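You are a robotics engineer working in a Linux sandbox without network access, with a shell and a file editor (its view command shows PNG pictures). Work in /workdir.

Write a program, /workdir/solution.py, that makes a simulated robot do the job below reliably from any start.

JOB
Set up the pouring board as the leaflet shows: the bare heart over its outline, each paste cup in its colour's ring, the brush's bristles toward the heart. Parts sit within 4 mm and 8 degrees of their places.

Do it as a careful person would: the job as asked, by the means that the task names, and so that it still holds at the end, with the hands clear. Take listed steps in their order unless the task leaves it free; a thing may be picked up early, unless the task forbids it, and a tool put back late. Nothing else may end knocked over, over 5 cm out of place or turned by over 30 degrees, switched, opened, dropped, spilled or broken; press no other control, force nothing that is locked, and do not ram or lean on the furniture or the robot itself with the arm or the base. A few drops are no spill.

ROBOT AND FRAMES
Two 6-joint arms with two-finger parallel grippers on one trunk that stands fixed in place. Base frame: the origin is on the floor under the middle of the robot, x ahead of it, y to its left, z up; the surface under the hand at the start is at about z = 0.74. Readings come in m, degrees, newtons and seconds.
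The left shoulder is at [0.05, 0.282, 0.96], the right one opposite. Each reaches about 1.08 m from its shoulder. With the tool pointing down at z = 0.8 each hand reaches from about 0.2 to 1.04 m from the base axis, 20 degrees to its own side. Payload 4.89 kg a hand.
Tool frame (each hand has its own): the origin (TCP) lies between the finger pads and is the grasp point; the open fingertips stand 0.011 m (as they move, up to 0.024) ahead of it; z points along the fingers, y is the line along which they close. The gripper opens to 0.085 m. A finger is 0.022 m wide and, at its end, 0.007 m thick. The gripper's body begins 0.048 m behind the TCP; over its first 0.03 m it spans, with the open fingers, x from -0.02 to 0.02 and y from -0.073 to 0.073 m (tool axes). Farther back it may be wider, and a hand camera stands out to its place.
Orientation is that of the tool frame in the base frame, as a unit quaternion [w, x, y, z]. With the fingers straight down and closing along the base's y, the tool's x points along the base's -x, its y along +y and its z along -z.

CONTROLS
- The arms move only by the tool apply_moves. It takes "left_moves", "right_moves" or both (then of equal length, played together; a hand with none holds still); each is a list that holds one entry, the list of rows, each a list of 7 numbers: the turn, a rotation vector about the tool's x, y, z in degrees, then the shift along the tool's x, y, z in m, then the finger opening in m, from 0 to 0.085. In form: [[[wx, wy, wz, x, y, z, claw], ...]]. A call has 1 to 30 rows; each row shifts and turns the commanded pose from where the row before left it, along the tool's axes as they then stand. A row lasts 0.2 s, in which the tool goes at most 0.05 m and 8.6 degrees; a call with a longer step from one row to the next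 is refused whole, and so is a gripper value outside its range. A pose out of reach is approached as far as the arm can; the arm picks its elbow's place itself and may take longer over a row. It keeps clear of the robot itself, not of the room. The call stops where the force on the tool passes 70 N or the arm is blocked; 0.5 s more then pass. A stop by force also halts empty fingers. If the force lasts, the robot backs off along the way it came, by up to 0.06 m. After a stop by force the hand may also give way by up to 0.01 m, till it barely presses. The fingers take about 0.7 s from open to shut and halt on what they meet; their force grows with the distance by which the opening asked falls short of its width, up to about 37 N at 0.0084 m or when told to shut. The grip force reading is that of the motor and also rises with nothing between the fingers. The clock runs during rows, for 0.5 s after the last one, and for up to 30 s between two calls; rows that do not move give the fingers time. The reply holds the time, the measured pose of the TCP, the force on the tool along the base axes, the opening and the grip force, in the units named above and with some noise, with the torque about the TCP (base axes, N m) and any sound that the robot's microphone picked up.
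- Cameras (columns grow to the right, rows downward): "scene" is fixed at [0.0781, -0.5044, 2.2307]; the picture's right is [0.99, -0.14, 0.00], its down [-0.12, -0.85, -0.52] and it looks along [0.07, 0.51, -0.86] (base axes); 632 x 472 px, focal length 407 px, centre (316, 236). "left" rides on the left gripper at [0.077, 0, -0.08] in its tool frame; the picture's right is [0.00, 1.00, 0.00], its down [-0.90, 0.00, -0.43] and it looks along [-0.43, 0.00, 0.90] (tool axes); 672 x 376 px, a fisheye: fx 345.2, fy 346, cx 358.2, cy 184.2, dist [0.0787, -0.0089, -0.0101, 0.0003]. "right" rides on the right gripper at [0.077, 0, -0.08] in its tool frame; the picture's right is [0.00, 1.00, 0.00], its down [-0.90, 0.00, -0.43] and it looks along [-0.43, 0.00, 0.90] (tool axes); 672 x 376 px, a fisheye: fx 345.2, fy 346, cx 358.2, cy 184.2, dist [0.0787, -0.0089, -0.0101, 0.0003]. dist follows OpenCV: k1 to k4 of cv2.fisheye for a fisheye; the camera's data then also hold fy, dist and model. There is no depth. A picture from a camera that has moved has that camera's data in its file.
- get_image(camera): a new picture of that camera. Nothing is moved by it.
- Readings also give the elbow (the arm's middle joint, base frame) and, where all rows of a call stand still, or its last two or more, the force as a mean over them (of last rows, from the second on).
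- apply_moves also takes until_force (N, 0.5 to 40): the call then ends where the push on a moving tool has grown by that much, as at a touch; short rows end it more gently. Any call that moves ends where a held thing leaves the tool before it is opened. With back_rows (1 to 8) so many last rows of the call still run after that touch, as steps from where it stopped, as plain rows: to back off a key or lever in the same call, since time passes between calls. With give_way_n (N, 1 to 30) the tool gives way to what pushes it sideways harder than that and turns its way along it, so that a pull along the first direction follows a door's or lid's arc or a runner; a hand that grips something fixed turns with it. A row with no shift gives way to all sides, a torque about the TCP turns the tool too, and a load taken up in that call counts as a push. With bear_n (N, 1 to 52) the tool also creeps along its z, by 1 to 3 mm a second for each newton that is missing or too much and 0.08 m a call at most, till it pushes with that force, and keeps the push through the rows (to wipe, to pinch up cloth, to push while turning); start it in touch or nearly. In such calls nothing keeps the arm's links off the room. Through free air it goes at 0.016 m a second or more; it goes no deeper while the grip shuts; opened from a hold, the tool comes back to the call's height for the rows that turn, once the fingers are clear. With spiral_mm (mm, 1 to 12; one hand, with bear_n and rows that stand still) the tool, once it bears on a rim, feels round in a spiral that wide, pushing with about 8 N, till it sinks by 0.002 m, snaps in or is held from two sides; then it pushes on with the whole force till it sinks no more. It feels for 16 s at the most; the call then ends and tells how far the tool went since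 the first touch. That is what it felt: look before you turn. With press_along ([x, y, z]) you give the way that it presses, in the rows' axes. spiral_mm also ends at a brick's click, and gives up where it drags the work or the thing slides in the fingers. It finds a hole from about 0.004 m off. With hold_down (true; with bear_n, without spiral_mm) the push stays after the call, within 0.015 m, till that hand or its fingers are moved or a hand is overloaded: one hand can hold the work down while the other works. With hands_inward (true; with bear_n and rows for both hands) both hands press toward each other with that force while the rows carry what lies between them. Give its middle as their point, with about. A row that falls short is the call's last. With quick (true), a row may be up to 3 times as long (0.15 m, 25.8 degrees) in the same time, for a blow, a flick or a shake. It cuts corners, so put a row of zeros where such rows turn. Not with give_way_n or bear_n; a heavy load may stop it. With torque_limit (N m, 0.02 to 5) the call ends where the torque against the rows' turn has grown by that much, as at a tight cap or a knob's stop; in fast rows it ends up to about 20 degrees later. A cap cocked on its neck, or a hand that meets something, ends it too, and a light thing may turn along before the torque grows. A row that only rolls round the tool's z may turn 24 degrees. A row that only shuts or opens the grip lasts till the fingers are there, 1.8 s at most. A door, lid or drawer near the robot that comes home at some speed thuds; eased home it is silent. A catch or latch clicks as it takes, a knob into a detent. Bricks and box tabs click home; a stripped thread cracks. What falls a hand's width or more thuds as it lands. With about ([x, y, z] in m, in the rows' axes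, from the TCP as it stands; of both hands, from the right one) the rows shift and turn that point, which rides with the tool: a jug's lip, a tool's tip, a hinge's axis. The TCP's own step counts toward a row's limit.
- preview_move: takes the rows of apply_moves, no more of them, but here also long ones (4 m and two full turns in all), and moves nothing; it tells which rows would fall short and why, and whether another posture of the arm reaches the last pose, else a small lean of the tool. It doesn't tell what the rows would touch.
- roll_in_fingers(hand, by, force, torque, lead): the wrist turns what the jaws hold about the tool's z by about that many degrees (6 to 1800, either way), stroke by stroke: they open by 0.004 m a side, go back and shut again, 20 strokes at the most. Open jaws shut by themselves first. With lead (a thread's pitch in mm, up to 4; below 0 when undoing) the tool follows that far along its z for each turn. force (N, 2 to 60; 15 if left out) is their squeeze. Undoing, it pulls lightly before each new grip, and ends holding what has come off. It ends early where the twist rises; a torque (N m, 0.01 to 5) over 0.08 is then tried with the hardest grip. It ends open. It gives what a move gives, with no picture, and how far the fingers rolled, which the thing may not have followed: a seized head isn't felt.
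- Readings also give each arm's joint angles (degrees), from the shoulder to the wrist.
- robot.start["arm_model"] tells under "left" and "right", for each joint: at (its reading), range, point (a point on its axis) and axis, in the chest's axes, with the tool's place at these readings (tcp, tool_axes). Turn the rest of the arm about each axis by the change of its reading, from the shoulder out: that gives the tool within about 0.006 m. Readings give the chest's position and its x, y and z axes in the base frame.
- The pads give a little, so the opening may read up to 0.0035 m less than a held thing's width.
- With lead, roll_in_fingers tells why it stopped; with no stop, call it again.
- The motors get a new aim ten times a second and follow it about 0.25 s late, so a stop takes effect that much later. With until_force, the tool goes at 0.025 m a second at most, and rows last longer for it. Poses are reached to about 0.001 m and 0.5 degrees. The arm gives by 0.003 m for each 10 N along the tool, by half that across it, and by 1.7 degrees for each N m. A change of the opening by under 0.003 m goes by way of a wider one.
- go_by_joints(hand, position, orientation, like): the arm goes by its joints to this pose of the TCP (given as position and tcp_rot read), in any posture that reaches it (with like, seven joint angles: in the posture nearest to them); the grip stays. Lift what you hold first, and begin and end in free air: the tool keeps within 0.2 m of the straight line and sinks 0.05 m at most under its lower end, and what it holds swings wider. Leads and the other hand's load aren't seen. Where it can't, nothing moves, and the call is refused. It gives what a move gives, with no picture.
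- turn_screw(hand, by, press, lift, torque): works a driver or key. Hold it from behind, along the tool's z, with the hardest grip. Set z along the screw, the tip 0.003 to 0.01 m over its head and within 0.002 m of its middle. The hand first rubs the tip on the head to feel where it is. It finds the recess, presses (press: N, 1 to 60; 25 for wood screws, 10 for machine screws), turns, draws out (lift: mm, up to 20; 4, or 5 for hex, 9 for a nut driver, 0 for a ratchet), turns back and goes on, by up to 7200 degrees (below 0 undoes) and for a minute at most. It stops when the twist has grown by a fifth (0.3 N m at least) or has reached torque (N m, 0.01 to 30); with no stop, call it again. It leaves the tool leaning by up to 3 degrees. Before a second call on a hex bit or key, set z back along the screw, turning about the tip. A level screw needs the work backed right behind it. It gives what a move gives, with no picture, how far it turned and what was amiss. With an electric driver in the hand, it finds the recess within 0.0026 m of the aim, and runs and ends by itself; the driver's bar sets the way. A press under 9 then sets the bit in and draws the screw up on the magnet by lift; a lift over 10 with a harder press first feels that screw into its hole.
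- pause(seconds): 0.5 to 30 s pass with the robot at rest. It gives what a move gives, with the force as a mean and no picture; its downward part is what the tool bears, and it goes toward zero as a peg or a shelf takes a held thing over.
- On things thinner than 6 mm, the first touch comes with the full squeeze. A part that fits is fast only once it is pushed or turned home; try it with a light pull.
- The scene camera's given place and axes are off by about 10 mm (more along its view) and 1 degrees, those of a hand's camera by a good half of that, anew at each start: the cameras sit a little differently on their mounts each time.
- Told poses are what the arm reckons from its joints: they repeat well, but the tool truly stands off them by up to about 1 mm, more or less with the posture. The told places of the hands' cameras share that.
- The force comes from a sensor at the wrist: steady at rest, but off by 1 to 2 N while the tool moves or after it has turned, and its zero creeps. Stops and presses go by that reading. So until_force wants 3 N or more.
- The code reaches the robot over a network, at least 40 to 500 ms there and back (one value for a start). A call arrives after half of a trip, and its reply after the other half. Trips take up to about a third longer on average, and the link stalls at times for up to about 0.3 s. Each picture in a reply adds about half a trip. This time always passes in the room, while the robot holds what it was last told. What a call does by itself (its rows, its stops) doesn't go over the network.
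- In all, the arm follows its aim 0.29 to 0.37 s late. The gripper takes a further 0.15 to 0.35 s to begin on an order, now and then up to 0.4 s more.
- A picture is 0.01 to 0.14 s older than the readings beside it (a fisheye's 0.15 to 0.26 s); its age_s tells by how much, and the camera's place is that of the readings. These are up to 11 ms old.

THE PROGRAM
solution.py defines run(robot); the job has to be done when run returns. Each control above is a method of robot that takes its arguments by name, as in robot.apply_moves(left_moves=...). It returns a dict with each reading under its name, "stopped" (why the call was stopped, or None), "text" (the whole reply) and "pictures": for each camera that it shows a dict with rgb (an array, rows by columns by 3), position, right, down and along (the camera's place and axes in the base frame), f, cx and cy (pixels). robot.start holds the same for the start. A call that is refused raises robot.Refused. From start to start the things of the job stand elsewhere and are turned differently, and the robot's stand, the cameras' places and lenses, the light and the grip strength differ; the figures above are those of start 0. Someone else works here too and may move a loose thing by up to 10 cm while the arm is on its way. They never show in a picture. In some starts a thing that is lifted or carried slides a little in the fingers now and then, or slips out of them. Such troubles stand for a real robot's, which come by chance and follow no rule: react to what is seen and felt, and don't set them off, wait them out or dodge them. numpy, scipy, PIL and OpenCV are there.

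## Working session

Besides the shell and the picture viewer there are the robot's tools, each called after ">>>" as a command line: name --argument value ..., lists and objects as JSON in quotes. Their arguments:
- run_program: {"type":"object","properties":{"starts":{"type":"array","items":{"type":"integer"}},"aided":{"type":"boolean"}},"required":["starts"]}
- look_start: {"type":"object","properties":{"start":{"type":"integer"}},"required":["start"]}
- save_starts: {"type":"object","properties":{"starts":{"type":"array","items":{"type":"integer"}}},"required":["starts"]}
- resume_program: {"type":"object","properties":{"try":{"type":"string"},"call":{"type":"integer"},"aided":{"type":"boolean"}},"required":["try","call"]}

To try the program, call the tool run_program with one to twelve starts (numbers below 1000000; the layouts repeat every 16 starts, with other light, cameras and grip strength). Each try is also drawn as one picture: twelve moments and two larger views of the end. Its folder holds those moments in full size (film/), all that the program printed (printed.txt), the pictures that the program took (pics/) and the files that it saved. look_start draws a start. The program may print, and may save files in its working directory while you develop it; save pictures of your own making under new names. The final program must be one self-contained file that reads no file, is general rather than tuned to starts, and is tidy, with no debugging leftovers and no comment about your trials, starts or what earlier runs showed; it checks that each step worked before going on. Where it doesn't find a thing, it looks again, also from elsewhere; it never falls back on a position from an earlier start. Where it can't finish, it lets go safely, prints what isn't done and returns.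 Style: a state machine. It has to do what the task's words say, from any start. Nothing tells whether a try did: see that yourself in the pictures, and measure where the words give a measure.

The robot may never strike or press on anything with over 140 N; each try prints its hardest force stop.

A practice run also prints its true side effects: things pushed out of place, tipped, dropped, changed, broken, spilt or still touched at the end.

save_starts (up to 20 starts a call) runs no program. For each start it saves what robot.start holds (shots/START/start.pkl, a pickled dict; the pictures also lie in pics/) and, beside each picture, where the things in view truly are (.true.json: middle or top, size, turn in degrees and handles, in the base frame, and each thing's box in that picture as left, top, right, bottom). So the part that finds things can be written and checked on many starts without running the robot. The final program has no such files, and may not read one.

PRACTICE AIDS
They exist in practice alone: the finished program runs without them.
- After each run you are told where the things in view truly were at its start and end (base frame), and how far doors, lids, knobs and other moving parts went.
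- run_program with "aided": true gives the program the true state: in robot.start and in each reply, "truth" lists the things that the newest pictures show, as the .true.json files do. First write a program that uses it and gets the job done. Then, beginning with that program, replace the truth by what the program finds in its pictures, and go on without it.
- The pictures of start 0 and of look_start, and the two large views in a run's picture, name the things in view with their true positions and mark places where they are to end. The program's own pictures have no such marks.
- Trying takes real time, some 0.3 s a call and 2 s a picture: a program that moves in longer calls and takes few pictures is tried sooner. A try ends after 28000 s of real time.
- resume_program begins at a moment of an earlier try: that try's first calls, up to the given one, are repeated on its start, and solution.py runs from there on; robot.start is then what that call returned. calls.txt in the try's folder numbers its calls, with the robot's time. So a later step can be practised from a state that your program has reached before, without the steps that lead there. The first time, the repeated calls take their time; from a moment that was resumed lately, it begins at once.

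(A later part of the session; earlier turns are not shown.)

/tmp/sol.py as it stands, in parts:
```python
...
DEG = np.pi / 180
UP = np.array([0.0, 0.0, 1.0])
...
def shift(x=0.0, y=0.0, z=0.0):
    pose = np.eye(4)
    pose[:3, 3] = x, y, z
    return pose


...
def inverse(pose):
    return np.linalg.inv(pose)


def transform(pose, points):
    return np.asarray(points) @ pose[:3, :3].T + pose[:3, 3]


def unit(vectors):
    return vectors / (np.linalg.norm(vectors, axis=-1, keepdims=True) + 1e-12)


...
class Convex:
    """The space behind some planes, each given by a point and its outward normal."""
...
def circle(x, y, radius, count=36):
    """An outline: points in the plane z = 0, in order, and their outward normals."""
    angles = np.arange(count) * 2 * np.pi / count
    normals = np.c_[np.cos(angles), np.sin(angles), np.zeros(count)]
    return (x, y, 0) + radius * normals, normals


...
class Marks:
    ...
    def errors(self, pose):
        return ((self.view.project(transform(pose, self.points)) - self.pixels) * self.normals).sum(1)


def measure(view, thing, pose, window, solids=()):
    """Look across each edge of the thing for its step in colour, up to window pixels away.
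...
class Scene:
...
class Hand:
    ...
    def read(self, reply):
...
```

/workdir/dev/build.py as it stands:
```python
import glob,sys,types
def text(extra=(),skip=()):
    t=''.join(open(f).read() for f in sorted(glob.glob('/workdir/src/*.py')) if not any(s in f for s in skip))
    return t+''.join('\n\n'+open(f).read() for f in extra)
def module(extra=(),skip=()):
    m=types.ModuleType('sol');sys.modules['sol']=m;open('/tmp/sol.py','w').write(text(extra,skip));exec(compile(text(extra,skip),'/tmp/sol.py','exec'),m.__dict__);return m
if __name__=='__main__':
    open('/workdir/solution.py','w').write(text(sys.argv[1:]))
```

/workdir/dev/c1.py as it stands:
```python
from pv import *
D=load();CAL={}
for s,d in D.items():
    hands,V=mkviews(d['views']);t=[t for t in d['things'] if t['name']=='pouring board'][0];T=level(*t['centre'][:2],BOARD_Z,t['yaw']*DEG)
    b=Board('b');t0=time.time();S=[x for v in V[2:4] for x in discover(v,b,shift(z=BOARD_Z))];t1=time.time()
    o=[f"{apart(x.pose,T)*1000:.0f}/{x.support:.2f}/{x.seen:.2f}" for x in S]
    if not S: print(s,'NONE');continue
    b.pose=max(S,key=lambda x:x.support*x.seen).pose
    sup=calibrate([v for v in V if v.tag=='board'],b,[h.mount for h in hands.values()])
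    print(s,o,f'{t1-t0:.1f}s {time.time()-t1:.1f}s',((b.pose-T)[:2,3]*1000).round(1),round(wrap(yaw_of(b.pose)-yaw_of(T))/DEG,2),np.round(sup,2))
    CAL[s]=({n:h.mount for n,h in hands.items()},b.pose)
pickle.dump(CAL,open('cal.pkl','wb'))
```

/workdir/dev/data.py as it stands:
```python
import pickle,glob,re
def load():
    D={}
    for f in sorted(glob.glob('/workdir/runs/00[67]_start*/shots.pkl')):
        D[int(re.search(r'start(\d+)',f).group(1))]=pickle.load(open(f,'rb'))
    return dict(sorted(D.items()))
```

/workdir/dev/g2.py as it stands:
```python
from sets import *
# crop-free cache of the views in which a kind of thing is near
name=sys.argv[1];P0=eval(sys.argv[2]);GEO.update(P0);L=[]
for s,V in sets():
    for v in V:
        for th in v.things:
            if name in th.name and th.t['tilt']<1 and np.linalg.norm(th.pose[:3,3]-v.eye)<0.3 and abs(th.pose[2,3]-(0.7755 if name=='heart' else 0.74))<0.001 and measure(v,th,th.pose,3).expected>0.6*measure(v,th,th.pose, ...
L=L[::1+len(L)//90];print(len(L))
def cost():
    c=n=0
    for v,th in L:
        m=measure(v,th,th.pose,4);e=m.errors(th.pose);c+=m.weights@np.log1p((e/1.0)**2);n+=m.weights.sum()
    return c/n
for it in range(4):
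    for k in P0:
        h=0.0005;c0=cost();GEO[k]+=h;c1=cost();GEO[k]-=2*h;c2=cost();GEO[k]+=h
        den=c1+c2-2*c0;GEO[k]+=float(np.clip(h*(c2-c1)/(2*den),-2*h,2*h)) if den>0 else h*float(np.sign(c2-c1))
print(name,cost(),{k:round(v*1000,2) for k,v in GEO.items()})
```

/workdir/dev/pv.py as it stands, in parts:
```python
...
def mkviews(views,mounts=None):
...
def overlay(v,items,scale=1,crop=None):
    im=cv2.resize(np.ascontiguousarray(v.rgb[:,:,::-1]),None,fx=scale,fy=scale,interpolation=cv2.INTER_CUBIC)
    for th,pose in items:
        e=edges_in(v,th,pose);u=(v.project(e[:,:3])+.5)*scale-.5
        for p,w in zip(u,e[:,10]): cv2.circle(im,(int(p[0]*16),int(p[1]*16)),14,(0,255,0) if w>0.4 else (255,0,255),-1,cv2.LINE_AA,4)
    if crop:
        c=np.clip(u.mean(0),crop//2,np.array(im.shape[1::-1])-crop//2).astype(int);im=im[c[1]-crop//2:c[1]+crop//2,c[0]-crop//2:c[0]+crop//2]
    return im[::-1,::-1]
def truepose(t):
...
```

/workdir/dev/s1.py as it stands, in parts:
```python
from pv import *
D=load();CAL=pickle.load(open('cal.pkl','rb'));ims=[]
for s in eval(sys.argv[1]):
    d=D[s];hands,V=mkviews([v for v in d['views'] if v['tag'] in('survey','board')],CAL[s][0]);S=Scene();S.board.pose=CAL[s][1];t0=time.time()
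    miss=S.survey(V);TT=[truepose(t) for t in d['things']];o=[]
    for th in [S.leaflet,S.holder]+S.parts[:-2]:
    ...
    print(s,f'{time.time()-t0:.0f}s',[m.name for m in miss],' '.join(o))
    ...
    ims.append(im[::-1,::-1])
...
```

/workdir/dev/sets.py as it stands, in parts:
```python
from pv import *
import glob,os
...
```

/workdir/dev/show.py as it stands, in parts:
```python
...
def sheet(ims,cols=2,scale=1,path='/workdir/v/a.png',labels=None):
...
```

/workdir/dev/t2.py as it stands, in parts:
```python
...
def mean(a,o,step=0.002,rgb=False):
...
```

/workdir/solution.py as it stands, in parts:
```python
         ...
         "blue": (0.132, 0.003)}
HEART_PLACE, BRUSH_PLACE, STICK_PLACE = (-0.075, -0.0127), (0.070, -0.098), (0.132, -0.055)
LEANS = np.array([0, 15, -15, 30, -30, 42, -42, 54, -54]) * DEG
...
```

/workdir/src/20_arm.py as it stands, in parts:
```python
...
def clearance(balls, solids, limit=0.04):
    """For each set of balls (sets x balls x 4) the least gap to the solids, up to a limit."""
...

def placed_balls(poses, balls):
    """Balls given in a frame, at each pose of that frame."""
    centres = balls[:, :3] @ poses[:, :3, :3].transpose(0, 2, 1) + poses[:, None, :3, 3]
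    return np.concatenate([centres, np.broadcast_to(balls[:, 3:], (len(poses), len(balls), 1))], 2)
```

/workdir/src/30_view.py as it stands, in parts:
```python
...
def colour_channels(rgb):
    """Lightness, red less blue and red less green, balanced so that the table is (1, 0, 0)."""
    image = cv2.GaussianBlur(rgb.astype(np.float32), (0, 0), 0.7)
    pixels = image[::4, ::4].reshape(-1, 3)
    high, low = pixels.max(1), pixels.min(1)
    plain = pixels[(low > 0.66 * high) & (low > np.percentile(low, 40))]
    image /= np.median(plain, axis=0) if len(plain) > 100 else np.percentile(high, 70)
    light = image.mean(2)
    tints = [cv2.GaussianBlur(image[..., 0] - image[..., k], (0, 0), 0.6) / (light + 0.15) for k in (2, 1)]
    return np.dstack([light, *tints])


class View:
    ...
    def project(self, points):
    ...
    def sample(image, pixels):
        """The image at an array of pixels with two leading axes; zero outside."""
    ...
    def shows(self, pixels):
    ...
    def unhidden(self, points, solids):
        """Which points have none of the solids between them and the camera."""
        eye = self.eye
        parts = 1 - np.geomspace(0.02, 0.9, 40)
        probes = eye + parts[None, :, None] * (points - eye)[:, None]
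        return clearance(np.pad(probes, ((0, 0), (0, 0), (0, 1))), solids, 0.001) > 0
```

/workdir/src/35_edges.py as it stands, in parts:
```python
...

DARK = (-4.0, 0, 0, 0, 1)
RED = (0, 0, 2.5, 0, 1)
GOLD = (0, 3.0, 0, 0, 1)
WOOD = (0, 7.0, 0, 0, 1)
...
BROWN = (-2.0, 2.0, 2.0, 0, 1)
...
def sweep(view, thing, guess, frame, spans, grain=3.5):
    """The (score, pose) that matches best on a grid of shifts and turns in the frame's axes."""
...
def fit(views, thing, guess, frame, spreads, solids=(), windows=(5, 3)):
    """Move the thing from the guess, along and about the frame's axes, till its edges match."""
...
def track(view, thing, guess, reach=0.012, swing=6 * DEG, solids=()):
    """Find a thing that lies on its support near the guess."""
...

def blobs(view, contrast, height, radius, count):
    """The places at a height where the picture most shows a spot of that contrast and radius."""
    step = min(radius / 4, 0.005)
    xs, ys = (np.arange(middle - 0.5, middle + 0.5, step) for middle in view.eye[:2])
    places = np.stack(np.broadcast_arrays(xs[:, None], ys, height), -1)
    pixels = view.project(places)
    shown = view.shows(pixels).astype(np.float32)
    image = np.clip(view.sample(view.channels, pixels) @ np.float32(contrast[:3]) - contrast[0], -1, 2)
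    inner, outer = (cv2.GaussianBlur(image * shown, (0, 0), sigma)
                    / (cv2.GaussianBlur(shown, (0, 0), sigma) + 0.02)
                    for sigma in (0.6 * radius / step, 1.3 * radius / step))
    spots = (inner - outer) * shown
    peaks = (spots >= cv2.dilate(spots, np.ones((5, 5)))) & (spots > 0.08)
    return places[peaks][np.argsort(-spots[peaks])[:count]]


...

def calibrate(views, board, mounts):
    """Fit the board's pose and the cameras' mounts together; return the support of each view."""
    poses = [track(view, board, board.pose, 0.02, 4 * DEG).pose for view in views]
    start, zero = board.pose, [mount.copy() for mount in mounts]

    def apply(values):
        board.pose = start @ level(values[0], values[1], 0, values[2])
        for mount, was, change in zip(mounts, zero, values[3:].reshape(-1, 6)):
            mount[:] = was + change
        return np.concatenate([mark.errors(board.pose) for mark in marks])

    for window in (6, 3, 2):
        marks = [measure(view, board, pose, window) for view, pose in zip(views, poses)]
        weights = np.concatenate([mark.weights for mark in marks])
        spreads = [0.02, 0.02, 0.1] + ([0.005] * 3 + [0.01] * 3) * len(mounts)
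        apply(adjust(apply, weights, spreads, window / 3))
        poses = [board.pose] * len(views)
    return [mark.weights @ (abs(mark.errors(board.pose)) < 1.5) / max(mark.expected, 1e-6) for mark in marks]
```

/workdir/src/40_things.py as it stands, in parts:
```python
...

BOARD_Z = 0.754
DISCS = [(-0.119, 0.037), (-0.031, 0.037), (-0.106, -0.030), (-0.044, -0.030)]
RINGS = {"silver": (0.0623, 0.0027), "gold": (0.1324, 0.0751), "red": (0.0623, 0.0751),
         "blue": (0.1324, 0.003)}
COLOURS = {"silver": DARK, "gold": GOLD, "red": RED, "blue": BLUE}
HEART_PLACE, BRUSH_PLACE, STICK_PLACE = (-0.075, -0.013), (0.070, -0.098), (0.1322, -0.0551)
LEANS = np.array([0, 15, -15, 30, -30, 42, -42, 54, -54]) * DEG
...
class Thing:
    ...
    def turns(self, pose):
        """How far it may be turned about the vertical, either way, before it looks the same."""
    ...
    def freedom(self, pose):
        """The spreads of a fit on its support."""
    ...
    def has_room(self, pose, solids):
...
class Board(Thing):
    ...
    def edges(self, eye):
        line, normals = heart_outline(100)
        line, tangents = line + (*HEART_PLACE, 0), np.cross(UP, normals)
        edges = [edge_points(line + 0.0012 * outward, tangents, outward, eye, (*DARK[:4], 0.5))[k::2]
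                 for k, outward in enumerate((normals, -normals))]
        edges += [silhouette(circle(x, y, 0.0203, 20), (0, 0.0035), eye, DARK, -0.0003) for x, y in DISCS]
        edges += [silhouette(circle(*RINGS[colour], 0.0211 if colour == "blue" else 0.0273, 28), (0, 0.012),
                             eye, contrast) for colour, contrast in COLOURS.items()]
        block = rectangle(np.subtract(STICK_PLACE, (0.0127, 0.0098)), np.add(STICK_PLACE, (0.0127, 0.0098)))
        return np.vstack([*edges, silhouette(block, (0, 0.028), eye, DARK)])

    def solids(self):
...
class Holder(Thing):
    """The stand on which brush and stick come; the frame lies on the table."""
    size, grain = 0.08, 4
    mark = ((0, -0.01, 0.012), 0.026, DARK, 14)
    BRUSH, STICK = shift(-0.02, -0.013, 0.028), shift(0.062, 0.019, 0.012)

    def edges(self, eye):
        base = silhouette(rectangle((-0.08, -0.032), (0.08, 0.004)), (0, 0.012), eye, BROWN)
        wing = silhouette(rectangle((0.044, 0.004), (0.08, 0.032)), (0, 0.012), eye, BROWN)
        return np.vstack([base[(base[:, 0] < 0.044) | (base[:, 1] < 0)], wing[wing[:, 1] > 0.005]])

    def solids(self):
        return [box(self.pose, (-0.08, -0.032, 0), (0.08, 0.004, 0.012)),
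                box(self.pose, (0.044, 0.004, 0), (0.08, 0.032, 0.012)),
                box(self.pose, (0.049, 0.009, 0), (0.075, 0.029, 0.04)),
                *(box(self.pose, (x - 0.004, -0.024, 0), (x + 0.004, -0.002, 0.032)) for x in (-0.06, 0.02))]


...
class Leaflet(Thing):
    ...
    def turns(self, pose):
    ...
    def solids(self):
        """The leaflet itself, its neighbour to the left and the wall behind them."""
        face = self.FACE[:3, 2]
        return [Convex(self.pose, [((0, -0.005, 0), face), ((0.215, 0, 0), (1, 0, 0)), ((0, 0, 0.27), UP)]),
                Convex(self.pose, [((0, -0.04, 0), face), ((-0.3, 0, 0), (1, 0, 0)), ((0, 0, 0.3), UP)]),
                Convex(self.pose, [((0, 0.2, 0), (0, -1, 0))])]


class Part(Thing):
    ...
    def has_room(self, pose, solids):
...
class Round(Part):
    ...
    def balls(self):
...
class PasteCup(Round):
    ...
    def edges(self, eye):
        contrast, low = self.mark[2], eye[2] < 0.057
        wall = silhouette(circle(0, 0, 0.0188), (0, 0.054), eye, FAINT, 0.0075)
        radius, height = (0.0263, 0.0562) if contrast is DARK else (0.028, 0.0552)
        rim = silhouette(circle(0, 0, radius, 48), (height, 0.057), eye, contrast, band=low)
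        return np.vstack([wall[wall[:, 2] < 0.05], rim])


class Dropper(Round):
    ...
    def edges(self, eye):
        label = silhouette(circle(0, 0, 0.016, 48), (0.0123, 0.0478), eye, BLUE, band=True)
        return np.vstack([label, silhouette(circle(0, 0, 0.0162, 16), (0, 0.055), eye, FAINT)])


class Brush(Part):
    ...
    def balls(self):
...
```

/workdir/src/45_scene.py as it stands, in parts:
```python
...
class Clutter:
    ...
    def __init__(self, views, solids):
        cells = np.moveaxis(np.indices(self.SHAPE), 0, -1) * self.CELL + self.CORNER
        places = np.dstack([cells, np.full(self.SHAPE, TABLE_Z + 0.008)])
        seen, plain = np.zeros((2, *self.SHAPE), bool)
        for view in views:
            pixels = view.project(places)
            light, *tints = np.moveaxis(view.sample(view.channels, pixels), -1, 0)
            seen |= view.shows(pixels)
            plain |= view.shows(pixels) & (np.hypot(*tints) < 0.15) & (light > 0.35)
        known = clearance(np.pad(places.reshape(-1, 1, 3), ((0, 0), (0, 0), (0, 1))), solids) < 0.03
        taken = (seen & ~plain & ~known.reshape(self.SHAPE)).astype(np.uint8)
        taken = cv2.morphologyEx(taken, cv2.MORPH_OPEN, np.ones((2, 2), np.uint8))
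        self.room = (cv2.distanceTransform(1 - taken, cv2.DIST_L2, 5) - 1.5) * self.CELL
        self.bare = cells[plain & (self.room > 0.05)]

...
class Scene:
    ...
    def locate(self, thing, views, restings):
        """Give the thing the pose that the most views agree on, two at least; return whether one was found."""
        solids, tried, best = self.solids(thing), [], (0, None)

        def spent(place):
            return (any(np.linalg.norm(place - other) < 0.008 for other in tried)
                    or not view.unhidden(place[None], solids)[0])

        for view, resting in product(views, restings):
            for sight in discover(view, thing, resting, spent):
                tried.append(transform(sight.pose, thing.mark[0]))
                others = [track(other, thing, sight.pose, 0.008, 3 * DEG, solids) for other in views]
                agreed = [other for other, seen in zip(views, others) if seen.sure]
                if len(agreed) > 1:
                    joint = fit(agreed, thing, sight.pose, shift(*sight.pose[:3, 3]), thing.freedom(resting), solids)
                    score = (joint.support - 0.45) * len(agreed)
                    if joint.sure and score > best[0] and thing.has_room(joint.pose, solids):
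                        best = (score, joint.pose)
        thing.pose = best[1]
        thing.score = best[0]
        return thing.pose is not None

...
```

```bash
cd /workdir && python - <<'E'
p='src/35_edges.py';t=open(p).read()
t=t.replace("RED = (0, 0, 2.5, 0, 1)\nGOLD = (0, 3.0, 0, 0, 1)","RED = (0, -1.5, 4.0, 0, 1)\nGOLD = (0, 4.0, -4.0, 0, 1)")
old=t[t.index('def blobs'):t.index('def calibrate')]
new='''def spots(views, contrast, height, radius, count=8):
    """The places at a height where the views together most show a spot of that contrast and radius."""
    step = min(radius / 3, 0.008)
    xs, ys = np.arange(0.15, 1.3, step), np.arange(-0.7, 0.8, step)
    places = np.stack(np.broadcast_arrays(xs[:, None], ys, height), -1)
    total, shown = np.zeros((2, *places.shape[:2]), np.float32)
    for view in views:
        pixels = view.project(places)
        weight = view.shows(pixels) * np.clip(2 - np.linalg.norm(places - view.eye, axis=-1) / 0.35, 0, 1)
        total += weight * np.clip(view.sample(view.channels, pixels) @ contrast[:3] - contrast[0], -1, 2)
        shown += weight
    image, shown = total / (shown + 0.05), np.minimum(shown, 1)
    inner, outer = (cv2.GaussianBlur(image * shown, (0, 0), sigma) / (cv2.GaussianBlur(shown, (0, 0), sigma) + 0.02)
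                    for sigma in (0.6 * radius / step, 1.3 * radius / step))
    strength = (inner - outer) * shown
    peaks = (strength >= cv2.dilate(strength, np.ones((5, 5)))) & (strength > 0.05)
    return places[peaks][np.argsort(-strength[peaks])]


def discover(views, thing, resting, solids=()):
    """Sights of a thing anywhere on the table; resting is its pose but for place and heading."""
    point, radius, contrast, count = thing.mark
    point = transform(resting, point)
    places = spots(views, contrast, point[2], radius)
    if len(places):
        places = places[clearance(point_balls(places), solids) > 0.008]
    for place in places[:count]:
        clear = [view for view in views if view.sees(place, solids)]
        for view in sorted(clear, key=lambda view: view.slant(place))[:3]:
            spans = (0.55 * radius, 0.55 * radius, 0, 0, 0, thing.turns(resting))
            score, pose = sweep(view, thing, shift(*place - point) @ resting, shift(*place), spans, thing.grain)
            if score > 0.25 and (sight := track(view, thing, pose, 0.006, 4 * DEG, solids)).sure:
                yield sight
                break


'''
open(p,'w').write(t.replace(old,new))
p='src/30_view.py';t=open(p).read()
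t=t.replace('''np.pad(probes, ((0, 0), (0, 0), (0, 1))), solids, 0.001) > 0
''','''point_balls(probes), solids, 0.001) > 0

    def sees(self, point, solids=()):
        return bool(self.shows(self.project(point[None, None])).all() and self.unhidden(point[None], solids).all())

    def slant(self, point):
        """How poor a look the camera has at a point: far off, off its axis or from low down."""
        ray = point - self.eye
        return np.linalg.norm(ray) * (3 - unit(ray) @ self.pose[:3, 2] + unit(ray)[2])
''')
open(p,'w').write(t)
p='src/20_arm.py';t=open(p).read()
t=t.replace('''def placed_balls''','''def point_balls(points):
    """Points, or sets of points, as sets of balls without size."""
    return np.pad(points.reshape(len(points), -1, 3), ((0, 0), (0, 0), (0, 1)))


def placed_balls''')
open(p,'w').write(t)
p='src/45_scene.py';t=open(p).read()
t=t.replace("np.pad(places.reshape(-1, 1, 3), ((0, 0), (0, 0), (0, 1)))","point_balls(places.reshape(-1, 3))")
old=t[t.index('        solids, tried, best'):t.index('        thing.pose = best[1]')]
t=t.replace(old,'''        solids, best = self.solids(thing), (0, None)
        for sight in (sight for resting in restings for sight in discover(views, thing, resting, solids)):
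            agreed = [view for view in views if view.sees(transform(sight.pose, thing.mark[0]))
                      and track(view, thing, sight.pose, 0.006, 2 * DEG, solids).sure]
            if len(agreed) > 1:
                joint = fit(agreed, thing, sight.pose, shift(*sight.pose[:3, 3]), thing.freedom(sight.pose), solids)
                score = (joint.support - 0.45) * len(agreed)
                if joint.sure and score > best[0] and thing.has_room(joint.pose, solids):
                    best = (score, joint.pose)
''')
open(p,'w').write(t)
p='src/40_things.py';t=open(p).read()
t=t.replace("mark = ((0, -0.01, 0.012), 0.026, DARK, 14)","mark = ((0.06, 0.001, 0.012), 0.026, BROWN, 14)")
open(p,'w').write(t)
E
cd dev; export OMP_NUM_THREADS=1; python s1.py "(0,1,3,4,5,6,7)" a > /tmp/1 2>&1 & python s1.py "(8,9,10,11,12,14,15)" b >/tmp/2 2>&1; wait; cat /tmp/1 /tmp/2
```

```text
0 13s ['heart'] lea 2/2.3 bru 3/0.8 ris 1/2.7 ris 2/2.6 ris 2/2.4 ris 2/1.3 sil 2/1.5 gol 1/0.5 red 0/0.7 dro 3/1.1
1 14s [] lea 3/2.2 bru 2/2.0 ris 1/2.8 ris 1/2.6 ris 1/1.7 ris 2/1.5 hea 1/1.0 sil 1/2.3 gol 2/1.8 red 1/0.6 dro 1/0.6
3 13s ['red paste cup', 'dropper'] lea 3/0.8 bru 3/1.6 ris 2/2.5 ris 4/1.3 ris 3/1.1 ris 3/0.7 hea 3/1.3 sil 171/1.2 gol 3/0.9
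4 13s [] lea 3/2.0 bru 3/1.1 ris 2/2.8 ris 1/1.5 ris 2/1.3 ris 2/1.0 hea 2/1.7 sil 2/3.5 gol 1/1.4 red 1/1.3 dro 1/1.3
5 13s [] lea 2/2.4 bru 3/1.5 ris 2/1.6 ris 1/1.6 ris 1/1.1 ris 1/0.9 hea 2/1.9 sil 2/2.2 gol 1/0.8 red 0/0.9 dro 1/0.8
6 13s [] lea 2/2.9 bru 1/1.2 ris 1/3.2 ris 1/2.9 ris 1/2.5 ris 1/2.0 hea 1/1.7 sil 1/1.7 gol 0/1.7 red 0/0.8 dro 1/2.0
7 14s [] lea 0/1.2 bru 0/0.8 ris 2/2.9 ris 2/1.6 ris 2/1.6 ris 3/0.8 hea 0/1.1 sil 3/1.4 gol 3/0.6 red 2/1.8 dro 3/1.8
8 14s ['heart'] lea 2/2.5 bru 1/0.8 ris 1/4.0 ris 2/2.3 ris 2/2.1 ris 1/0.9 sil 2/2.1 gol 1/1.2 red 2/1.2 dro 2/1.5
9 14s ['gold paste cup'] lea 3/1.2 bru 3/0.9 ris 3/1.9 ris 4/1.5 ris 2/1.4 ris 3/1.2 hea 2/1.2 sil 379/1.2 red 2/0.9 dro 4/0.8
10 12s ['heart', 'silver paste cup'] lea 2/2.6 bru 2/0.9 ris 1/3.0 ris 1/2.2 ris 2/1.8 ris 2/1.6 gol 2/0.6 red 0/1.0 dro 2/2.2
11 14s [] lea 3/2.7 bru 1/2.9 ris 2/2.9 ris 1/2.6 ris 1/2.3 ris 2/2.2 hea 1/3.2 sil 2/0.8 gol 2/2.8 red 1/1.0 dro 1/3.5
12 15s [] lea 2/1.6 bru 1/1.2 ris 1/3.2 ris 1/2.9 ris 0/2.3 ris 1/1.5 hea 1/2.4 sil 0/2.1 gol 1/2.4 red 1/0.9 dro 2/0.8
14 13s [] lea 1/2.1 bru 2/2.0 ris 0/1.4 ris 1/0.9 ris 1/0.7 ris 2/0.6 hea 2/2.1 sil 1/0.9 gol 2/0.7 red 1/1.4 dro 1/1.6
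15 13s ['riser cup 4'] lea 1/1.4 bru 2/1.1 ris 2/1.6 ris 2/0.7 ris 3/0.6 hea 2/1.6 sil 3/1.5 gol 2/1.6 red 4/0.5 dro 4/1.0
```

```bash
cd /workdir && sed -i 's/^DARK = (-4.0, 0, 0, 0, 1)/DARK = (-4.0, 0, 0, 0, 1)\nSILVER = (-4.0, -2.0, -1.5, 0, 1)/' src/35_edges.py && sed -i 's/"silver": DARK/"silver": SILVER/; s/contrast is DARK/contrast is SILVER/' src/40_things.py && cd dev && cat > s2.py <<'E'
from pv import *
D=load();CAL=pickle.load(open('cal.pkl','rb'));ims=[]
for s,name in eval(sys.argv[1]):
    d=D[s];hands,V=mkviews([v for v in d['views'] if v['tag'] in('survey','board')],CAL[s][0])
    th,P=[truepose(t) for t in d['things'] if name in t['name']][0];pt=transform(P,th.mark[0])
    pl=spots(V,th.mark[2],pt[2],th.mark[1]);dd=np.linalg.norm(pl-pt,axis=1);print(s,name,pt,'rank',dd.argmin(),dd.min().round(3),transform(inverse(P),pl[dd.argmin()]),[f"{i}:{x.support:.2f}/{x.seen:.2f}" for i,v in enumerate(V) if v.sees(pt) for x in [track(v,th,P,0.005)]])
E
python s2.py "[(0,'plywood'),(8,'plywood'),(10,'plywood'),(1,'plywood'),(3,'red paste'),(3,'dropper'),(9,'gold paste'),(10,'silver paste')]"
```

```text
0 plywood [0.775 0.491 0.775] rank 0 0.007 [-0.001  0.012  0.   ] ['3:0.91/1.00', '4:0.94/1.00', '5:0.85/0.53', '6:0.80/0.59', '11:0.89/0.36', '13:0.88/0.76']
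8 plywood [0.762 0.485 0.775] rank 0 0.004 [0.001 0.009 0.   ] ['3:0.89/1.00', '4:0.94/1.00', '5:0.86/0.56', '13:0.88/0.56']
10 plywood [0.832 0.388 0.775] rank 0 0.01 [-0.006  0.014  0.   ] ['0:0.90/0.47', '3:0.91/0.90', '4:0.92/0.98', '13:0.88/0.76']
1 plywood [0.818 0.426 0.775] rank 0 0.004 [-0.002  0.009  0.   ] ['3:0.93/1.00', '4:0.94/1.00']
3 red paste [ 0.652 -0.016  0.795] rank 0 0.004 [0.003 0.003 0.055] ['1:0.60/1.00', '3:0.55/1.00', '4:0.53/1.00', '5:0.47/1.00', '8:0.50/1.00', '10:0.64/1.00']
3 dropper [ 0.683 -0.178  0.768] rank 1 0.01 [ 0.01  -0.003  0.028] ['0:0.76/1.00', '1:0.56/1.00', '2:0.75/1.00', '3:0.76/1.00', '5:0.81/1.00', '11:0.72/1.00']
9 gold paste [ 0.703 -0.184  0.795] rank 0 0.004 [0.001 0.004 0.055] ['0:0.59/1.00', '1:0.89/1.00', '2:0.74/0.72', '3:0.69/1.00', '5:0.66/1.00', '6:0.74/0.70', '11:0.68/0.91']
10 silver paste [ 0.69  -0.163  0.795] rank 2 0.01 [-0.01   0.001  0.055] ['0:0.92/1.00', '1:0.97/1.00', '3:0.77/1.00', '5:0.83/1.00', '6:0.77/1.00', '8:0.83/0.74', '10:0.82/0.90', '11:0.59/1.00', '13:0.94/1.00']
```

```bash
cd /workdir/dev && cat > s3.py <<'E'
from pv import *
D=load();CAL=pickle.load(open('cal.pkl','rb'));ims=[]
for s in (0,8,10):
    d=D[s];S=Scene();S.board.pose=CAL[s][1]
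    for t in d['things']:
        if 'leaflet' in t['name']: S.leaflet.pose=truepose(t)[1]
        if 'plywood' in t['name']: P=truepose(t)[1]
    print(s,[clearance(placed_balls(P[None],S.heart.balls()),[x]) for x in S.leaflet.solids()])
for s,name,idx in ((3,'red paste',(1,3,4,8)),(9,'gold paste',(0,5)),(0,'gold paste',(0,2)),(3,'dropper',(0,1,2,3))):
    d=D[s];hands,V=mkviews([v for v in d['views'] if v['tag'] in('survey','board')],CAL[s][0])
    th,P=[truepose(t) for t in d['things'] if name in t['name']][0]
    for i in idx:
        x=track(V[i],th,P,0.005);ims.append(overlay(V[i],[(th,x.pose)],4,300));m=measure(V[i],th,x.pose,3);e=m.errors(x.pose)[m.points[:,2]>0.054];print(s,i,x.support,len(e),e.mean().round(2),e.std().round(2),m.weights.sum()/m.expected)
sheet(ims,6)
E
python s3.py 2>&1 | grep -v Warn
```

```text
0 [array([0.02]), array([-0.011]), array([0.04])]
8 [array([0.008]), array([-0.021]), array([0.04])]
10 [array([-0.008]), array([-0.033]), array([0.04])]
3 1 0.599850643094387 48 1.38 0.79 0.9814656170478339
3 3 0.5454870354425545 48 1.49 1.02 0.9840425531914893
3 4 0.5290778631790181 48 1.6 0.98 0.9792277096758971
3 8 0.5044600858492853 47 1.75 1.05 0.937844897819489
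9 0 0.5890330675961895 48 1.33 0.73 0.9550496299796064
9 5 0.6605723107913315 45 1.21 0.78 0.9271863389818736
0 0 0.8932965086761658 48 0.76 0.52 1.0
0 2 0.7249727519424163 48 1.06 0.72 0.9724412609901689
3 0 0.7598132691476918 7 -0.48 0.97 0.8134372275025119
3 1 0.5623308247935067 9 -0.63 1.12 0.616041652661594
3 2 0.7465270110183357 7 -0.74 0.83 0.799847603648637
3 3 0.7642743820300276 8 -0.07 1.07 0.8066113499230568
```

View /workdir/v/a.png

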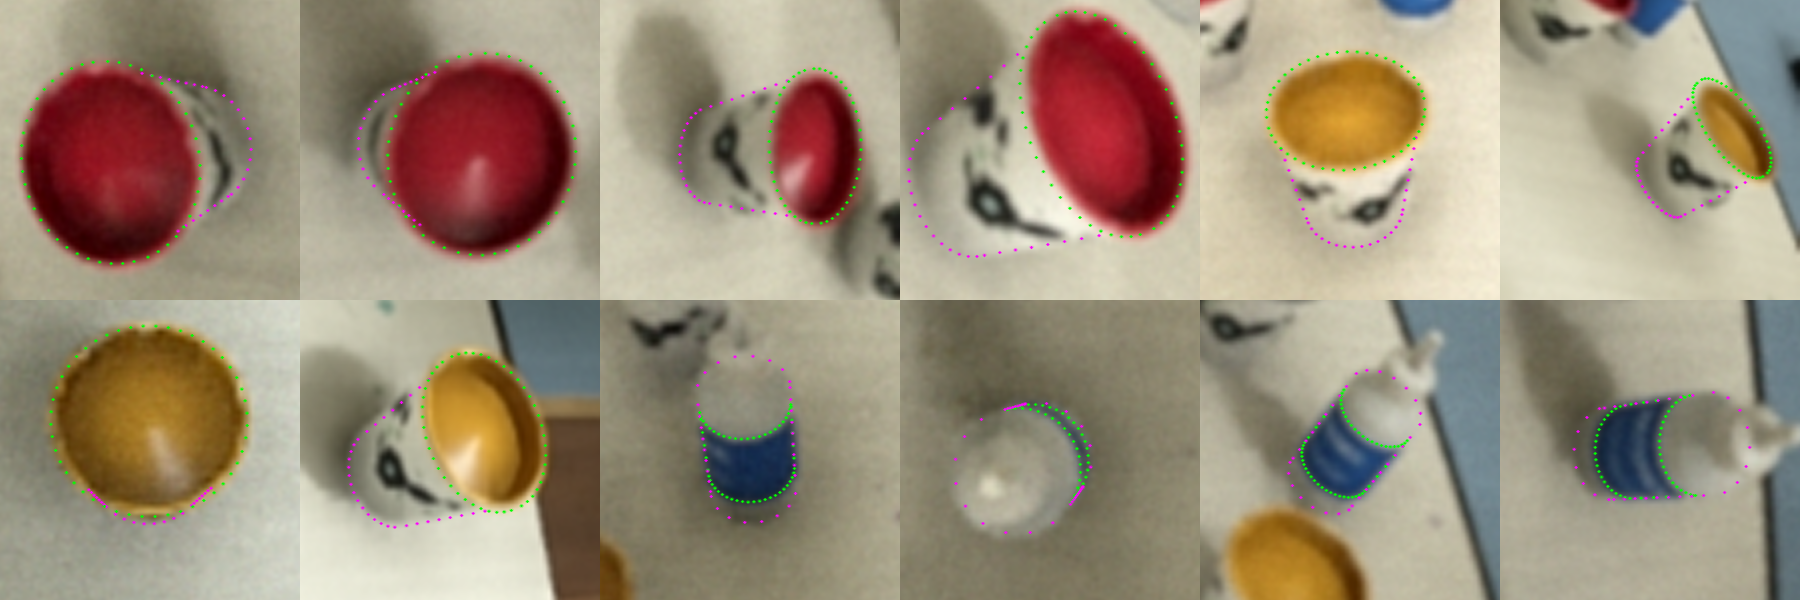

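```bash
cd /workdir/dev && python - <<'E'
from pv import *
import json,glob,collections
D=load();N=collections.Counter();ims=[]
CAL=pickle.load(open('cal.pkl','rb'))
for s,d in D.items():
    for t in d['things']: N[t['name']]+=1
    L=truepose([t for t in d['things'] if 'pouring leaflet' in t['name']][0])[1]
    h=[t for t in d['things'] if 'plywood' in t['name']][0]
    hands,V=mkviews([v for v in d['views'] if v['tag'] in('survey',)],CAL[s][0]);v=V[4]
    G=np.stack(np.broadcast_arrays(np.arange(-0.75,-0.1,0.002)[None],np.arange(0.2,-0.25,-0.002)[:,None],0),-1)
    im=v.sample(v.rgb[:,:,::-1].copy(),v.project(transform(L,G)));cv2.line(im,(0,100),(400,100),(0,255,0))
    for x in (-0.6,-0.5,-0.4,-0.3,-0.2): cv2.line(im,(int((x+0.75)/0.002),90),(int((x+0.75)/0.002),110),(0,0,255))
    ims.append(im)
print(N);sheet(ims,5,labels=list(D))
E
```

```text
Counter({'small riser cup': 56, 'puzzle piece': 23, 'pouring board': 14, 'bare plywood heart': 14, 'red paste cup': 14, 'gold paste cup': 14, 'silver paste cup': 14, 'alcohol dropper': 14, 'dabbing brush': 14, 'upright stir stick': 14, 'brush holder': 14, 'board rest': 14, 'pouring leaflet': 14, 'purple heart paperweight': 14, 'pendant box': 14})
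```

View /workdir/v/a.png

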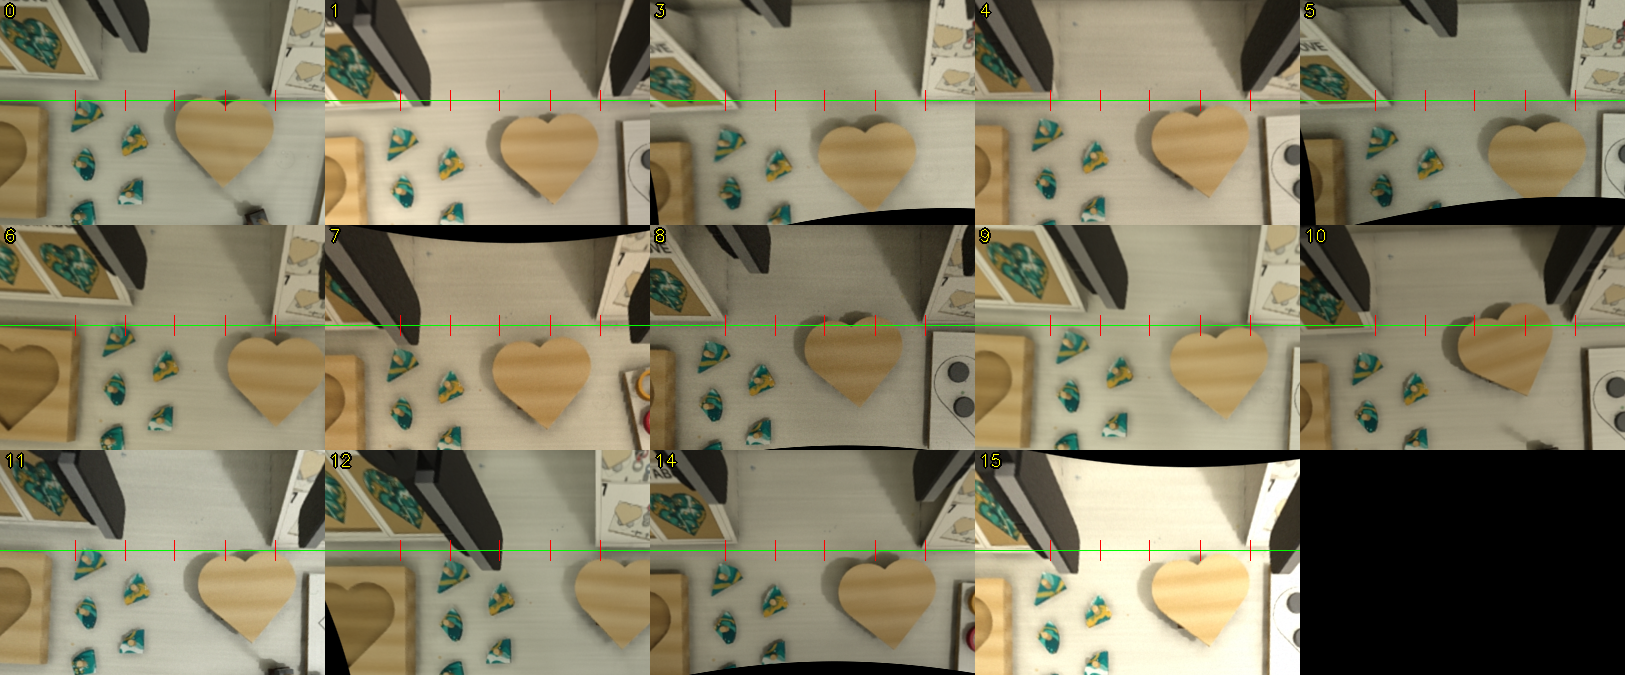

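```bash
cd /workdir && python - <<'E'
p='src/40_things.py';t=open(p).read()
t=t.replace('''        return [Convex(self.pose, [((0, -0.005, 0), face), ((0.215, 0, 0), (1, 0, 0)), ((0, 0, 0.27), UP)]),
                Convex(self.pose, [((0, -0.04, 0), face), ((-0.3, 0, 0), (1, 0, 0)), ((0, 0, 0.3), UP)]),''','''        return [Convex(self.pose, [((0, -0.002, 0), face), ((0.215, 0, 0), (1, 0, 0)), ((-0.215, 0, 0), (-1, 0, 0)),
                                   ((0, 0, 0.27), UP)]),
                Convex(self.pose, [((0, -0.03, 0), face), ((-0.42, 0, 0), (1, 0, 0)), ((0, 0, 0.3), UP)]),''')
t=t.replace('0.0211 if colour == "blue" else 0.0273, 28','GEO["ub"] if colour == "blue" else GEO["rs"] if colour == "silver" else GEO["ro"], 28')
t=t.replace("(0.028, 0.0552)","(GEO['cr'], GEO['cz'])").replace("circle(0, 0, 0.016, 48), (0.0123, 0.0478)","circle(0, 0, GEO['dr'], 48), (GEO['d0'], GEO['d1'])")
t=t.replace("BOARD_Z = 0.754\n","BOARD_Z = 0.754\nGEO=dict(ub=0.0211,rs=0.0273,ro=0.0273,cr=0.028,cz=0.0552,dr=0.016,d0=0.0123,d1=0.0478)\n")
open(p,'w').write(t)
p='src/30_view.py';t=open(p).read()
t=t.replace('''    tints = [cv2.GaussianBlur(image[..., 0] - image[..., k], (0, 0), 0.6) / (light + 0.15) for k in (2, 1)]
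''','''    around = cv2.GaussianBlur(light, (0, 0), 4) + 0.15
    tints = [cv2.GaussianBlur(image[..., 0] - image[..., k], (0, 0), 0.6) / around for k in (2, 1)]
''')
open(p,'w').write(t)
E
cd dev; sed -i "s/^keys=.*/keys=['ub','rs','ro']+[('R',i,j) for i in RINGS for j in range(2)]/; \$d" g1.py; export OMP_NUM_THREADS=1; python g1.py | tail -2 > /tmp/1 & (python g2.py dropper "dict(dr=.016,d0=.012,d1=.0478)"; python g2.py gold "dict(cr=.028,cz=.055)"; python g2.py red "dict(cr=.028,cz=.055)") > /tmp/2; wait; cat /tmp/1 /tmp/2
```

```text
0.40601278668300467 {'ub': 21.38, 'rs': 27.96, 'ro': 27.31, 'cr': 28.0, 'cz': 55.2, 'dr': 16.0, 'd0': 12.3, 'd1': 47.8} [[-119.0, 37.0], [-31.0, 37.0], [-106.0, -30.0], [-44.0, -30.0]] [[62.1, 2.9], [132.1, 75.0], [62.2, 74.9], [132.0, 2.9]] [-75.  -13.  132.2 -55.1]
[-0.186 -0.928  1.545 -0.634  1.578 -1.184] [ 3.361  4.217  6.572  5.859  6.179 11.766]
73
dropper 0.8107369824408591 {'ub': 21.1, 'rs': 27.3, 'ro': 27.3, 'cr': 28.0, 'cz': 55.2, 'dr': 16.32, 'd0': 14.57, 'd1': 48.95}
50
gold 0.5163424614686297 {'ub': 21.1, 'rs': 27.3, 'ro': 27.3, 'cr': 28.38, 'cz': 55.87, 'dr': 16.0, 'd0': 12.3, 'd1': 47.8}
57
red 0.5062313339103957 {'ub': 21.1, 'rs': 27.3, 'ro': 27.3, 'cr': 28.04, 'cz': 55.59, 'dr': 16.0, 'd0': 12.3, 'd1': 47.8}
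```

```bash
cd /workdir && python - <<'E'
p='src/40_things.py';t=open(p).read()
t=t.replace('GEO["ub"] if colour == "blue" else GEO["rs"] if colour == "silver" else GEO["ro"], 28','0.0214 if colour == "blue" else 0.0275, 28')
t=t.replace("(GEO['cr'], GEO['cz'])","(0.0282, 0.0556)").replace("circle(0, 0, GEO['dr'], 48), (GEO['d0'], GEO['d1'])","circle(0, 0, 0.0163, 48), (0.0146, 0.049)")
t=t.replace("GEO=dict(ub=0.0211,rs=0.0273,ro=0.0273,cr=0.028,cz=0.0552,dr=0.016,d0=0.0123,d1=0.0478)\n","")
t=t.replace('''RINGS = {"silver": (0.0623, 0.0027), "gold": (0.1324, 0.0751), "red": (0.0623, 0.0751),
         "blue": (0.1324, 0.003)}''','''RINGS = {"silver": (0.062, 0.003), "gold": (0.132, 0.075), "red": (0.062, 0.075), "blue": (0.132, 0.003)}''').replace("(0.1322, -0.0551)","(0.132, -0.055)")
open(p,'w').write(t)
E
cd dev;export OMP_NUM_THREADS=1; python c1.py | cut -d']' -f2-3 | tr '\n' ';'; echo; python t4.py dropper,riser,paste,heart,holder,brush > /tmp/1 & python s1.py "list(D)" b >/tmp/2 2>&1; wait; cat /tmp/1 /tmp/2
```

```text
('brush', 'far') 73 mean [-0.1 -0.1 -0.1] sd [3.1 2.1 1.2] p95 5.2 sup [0.49 0.65 0.76]
('brush', 'near') 39 mean [-0.   0.2 -0.1] sd [0.9 0.9 0.4] p95 1.9 sup [0.67 0.71 0.78]
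('dropper', 'far') 137 mean [0.8 0.3 0. ] sd [2.1 2.1 0. ] p95 6.2 sup [0.27 0.6  0.79]
('dropper', 'held') 13 mean [ 0.2 -0.5  0. ] sd [0.7 1.  0. ] p95 1.8 sup [0.44 0.86 0.96]
('dropper', 'near') 90 mean [-0.5  0.1  0. ] sd [2.2 1.  0. ] p95 2.5 sup [0.36 0.57 0.82]
('gold paste cup', 'far') 119 mean [ 0.1 -0.4  0. ] sd [1.4 1.8 0. ] p95 4.6 sup [0.84 0.89 0.93]
('gold paste cup', 'held') 10 mean [0.4 0.1 0. ] sd [0.7 0.7 0. ] p95 1.6 sup [0.91 0.92 0.97]
('gold paste cup', 'near') 79 mean [-0.  -0.2  0. ] sd [0.8 0.7 0. ] p95 1.8 sup [0.84 0.89 0.95]
('heart', 'far') 69 mean [-0.2 -0.   0.1] sd [1.2 1.6 0.5] p95 3.8 sup [0.89 0.93 0.97]
('heart', 'held') 1 mean [-0.7 -0.3  0.6] sd [0. 0. 0.] p95 0.8 sup [0.9 0.9 0.9]
('heart', 'near') 27 mean [0.1 0.2 0.2] sd [0.6 0.7 0.3] p95 1.8 sup [0.85 0.88 0.99]
('holder', 'far') 82 mean [ 1.   0.1 -0. ] sd [1.8 2.3 1. ] p95 6.2 sup [0.55 0.68 0.82]
('holder', 'near') 35 mean [0.4 0.2 0.2] sd [1.  0.8 0.4] p95 2.5 sup [0.65 0.67 0.76]
('red paste cup', 'far') 132 mean [-0.2 -0.3  0. ] sd [1.5 1.9 0. ] p95 4.8 sup [0.68 0.85 0.93]
('red paste cup', 'held') 10 mean [ 0.4 -0.2  0. ] sd [0.7 0.8 0. ] p95 1.8 sup [0.96 0.96 0.98]
('red paste cup', 'near') 71 mean [ 0.  -0.1  0. ] sd [0.7 0.7 0. ] p95 1.6 sup [0.9  0.93 0.96]
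('riser', 'far') 518 mean [-0.8  0.1  0. ] sd [2.4 2.3 0. ] p95 6.0 sup [0.34 0.74 0.89]
('riser', 'held') 59 mean [ 0.6 -0.   0. ] sd [0.9 0.6 0. ] p95 1.9 sup [0.59 0.66 0.82]
('riser', 'near') 252 mean [-0.  -0.1  0. ] sd [1.8 2.1 0. ] p95 2.2 sup [0.33 0.73 0.84]
('silver paste cup', 'far') 133 mean [-0.6  0.3  0. ] sd [2.4 1.8 0. ] p95 5.9 sup [0.65 0.71 0.87]
('silver paste cup', 'held') 13 mean [ 0.2 -0.   0. ] sd [0.8 0.7 0. ] p95 2.0 sup [0.69 0.73 0.82]
('silver paste cup', 'near') 90 mean [ 0.1 -0.1  0. ] sd [1.7 0.9 0. ] p95 3.4 sup [0.65 0.73 0.88]
49
0 12s [] lea 4/1.7 bru 2/0.7 ris 2/2.8 ris 1/2.7 ris 2/2.6 ris 1/1.5 hea 2/2.9 sil 2/1.5 gol 1/0.9 red 0/1.3 dro 3/1.4
1 14s [] lea 5/1.7 bru 2/2.0 ris 1/3.1 ris 1/2.8 ris 1/1.9 ris 1/1.7 hea 0/1.0 sil 0/2.3 gol 0/2.9 red 1/1.3 dro 1/0.6
3 13s [] lea 4/0.6 bru 3/2.2 ris 2/2.8 ris 4/1.4 ris 3/1.3 ris 3/0.8 hea 2/1.9 sil 1/0.9 gol 3/1.9 red 2/0.7 dro 5/0.7
4 14s [] lea 5/1.5 bru 3/1.3 ris 2/2.9 ris 0/1.6 ris 1/1.4 ris 2/1.1 hea 2/2.0 sil 2/3.5 gol 1/2.7 red 1/2.9 dro 2/1.2
5 12s [] lea 1/1.7 bru 3/1.5 ris 2/2.0 ris 1/1.7 ris 0/1.3 ris 1/0.9 hea 2/2.6 sil 2/2.2 gol 1/1.6 red 1/2.1 dro 1/0.8
6 12s [] lea 1/2.2 bru 1/1.3 ris 0/3.6 ris 1/3.1 ris 1/2.8 ris 0/2.2 hea 1/2.0 sil 1/1.8 gol 1/2.7 red 0/1.8 dro 1/1.9
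7 14s [] lea 4/0.9 bru 0/0.9 ris 2/2.9 ris 2/1.6 ris 2/1.6 ris 4/0.8 hea 0/1.3 sil 3/1.4 gol 2/0.9 red 2/2.8 dro 3/1.9
8 13s [] lea 2/1.7 bru 1/0.8 ris 1/4.2 ris 2/2.6 ris 2/2.3 ris 1/1.0 hea 1/1.7 sil 2/2.1 gol 1/1.3 red 2/2.4 dro 2/1.4
9 14s [] lea 5/0.8 bru 3/0.9 ris 3/2.1 ris 2/1.7 ris 4/1.6 ris 3/1.3 hea 2/1.5 sil 4/0.3 gol 4/1.6 red 3/2.0 dro 4/0.6
10 13s [] lea 1/1.6 bru 1/0.8 ris 1/3.4 ris 1/2.3 ris 2/1.9 ris 2/1.8 hea 1/1.9 sil 2/2.6 gol 1/1.1 red 0/1.9 dro 2/2.3
11 15s [] lea 4/2.2 bru 0/3.2 ris 2/3.0 ris 1/2.7 ris 1/2.4 ris 2/2.2 hea 1/3.8 sil 2/0.9 gol 1/4.0 red 1/1.8 dro 1/3.6
12 15s [] lea 4/1.2 bru 1/1.4 ris 1/3.2 ris 1/3.0 ris 0/2.4 ris 1/1.5 hea 1/3.0 sil 0/2.2 gol 1/3.8 red 1/1.6 dro 1/0.9
14 14s [] lea 2/1.5 bru 2/2.0 ris 0/1.6 ris 1/1.0 ris 0/0.9 ris 1/0.7 hea 2/3.0 sil 1/0.9 gol 1/1.5 red 1/2.7 dro 0/1.5
15 15s ['riser cup 4'] lea 2/1.1 bru 2/1.2 ris 2/1.6 ris 2/0.8 ris 3/0.7 hea 2/2.1 sil 3/1.5 gol 2/2.3 red 3/1.3 dro 3/0.9Traceback (most recent call last):
  File "/workdir/dev/c1.py", line 5, in <module>
    b=Board('b');t0=time.time();S=[x for v in V[2:4] for x in discover(v,b,shift(z=BOARD_Z))];t1=time.time()
                                                              ~~~~~~~~^^^^^^^^^^^^^^^^^^^^^^
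  File "/tmp/sol.py", line 539, in discover
    places = spots(views, contrast, point[2], radius)
  File "/tmp/sol.py", line 522, in spots
    for view in views:
                ^^^^^
TypeError: 'View' object is not iterable
```

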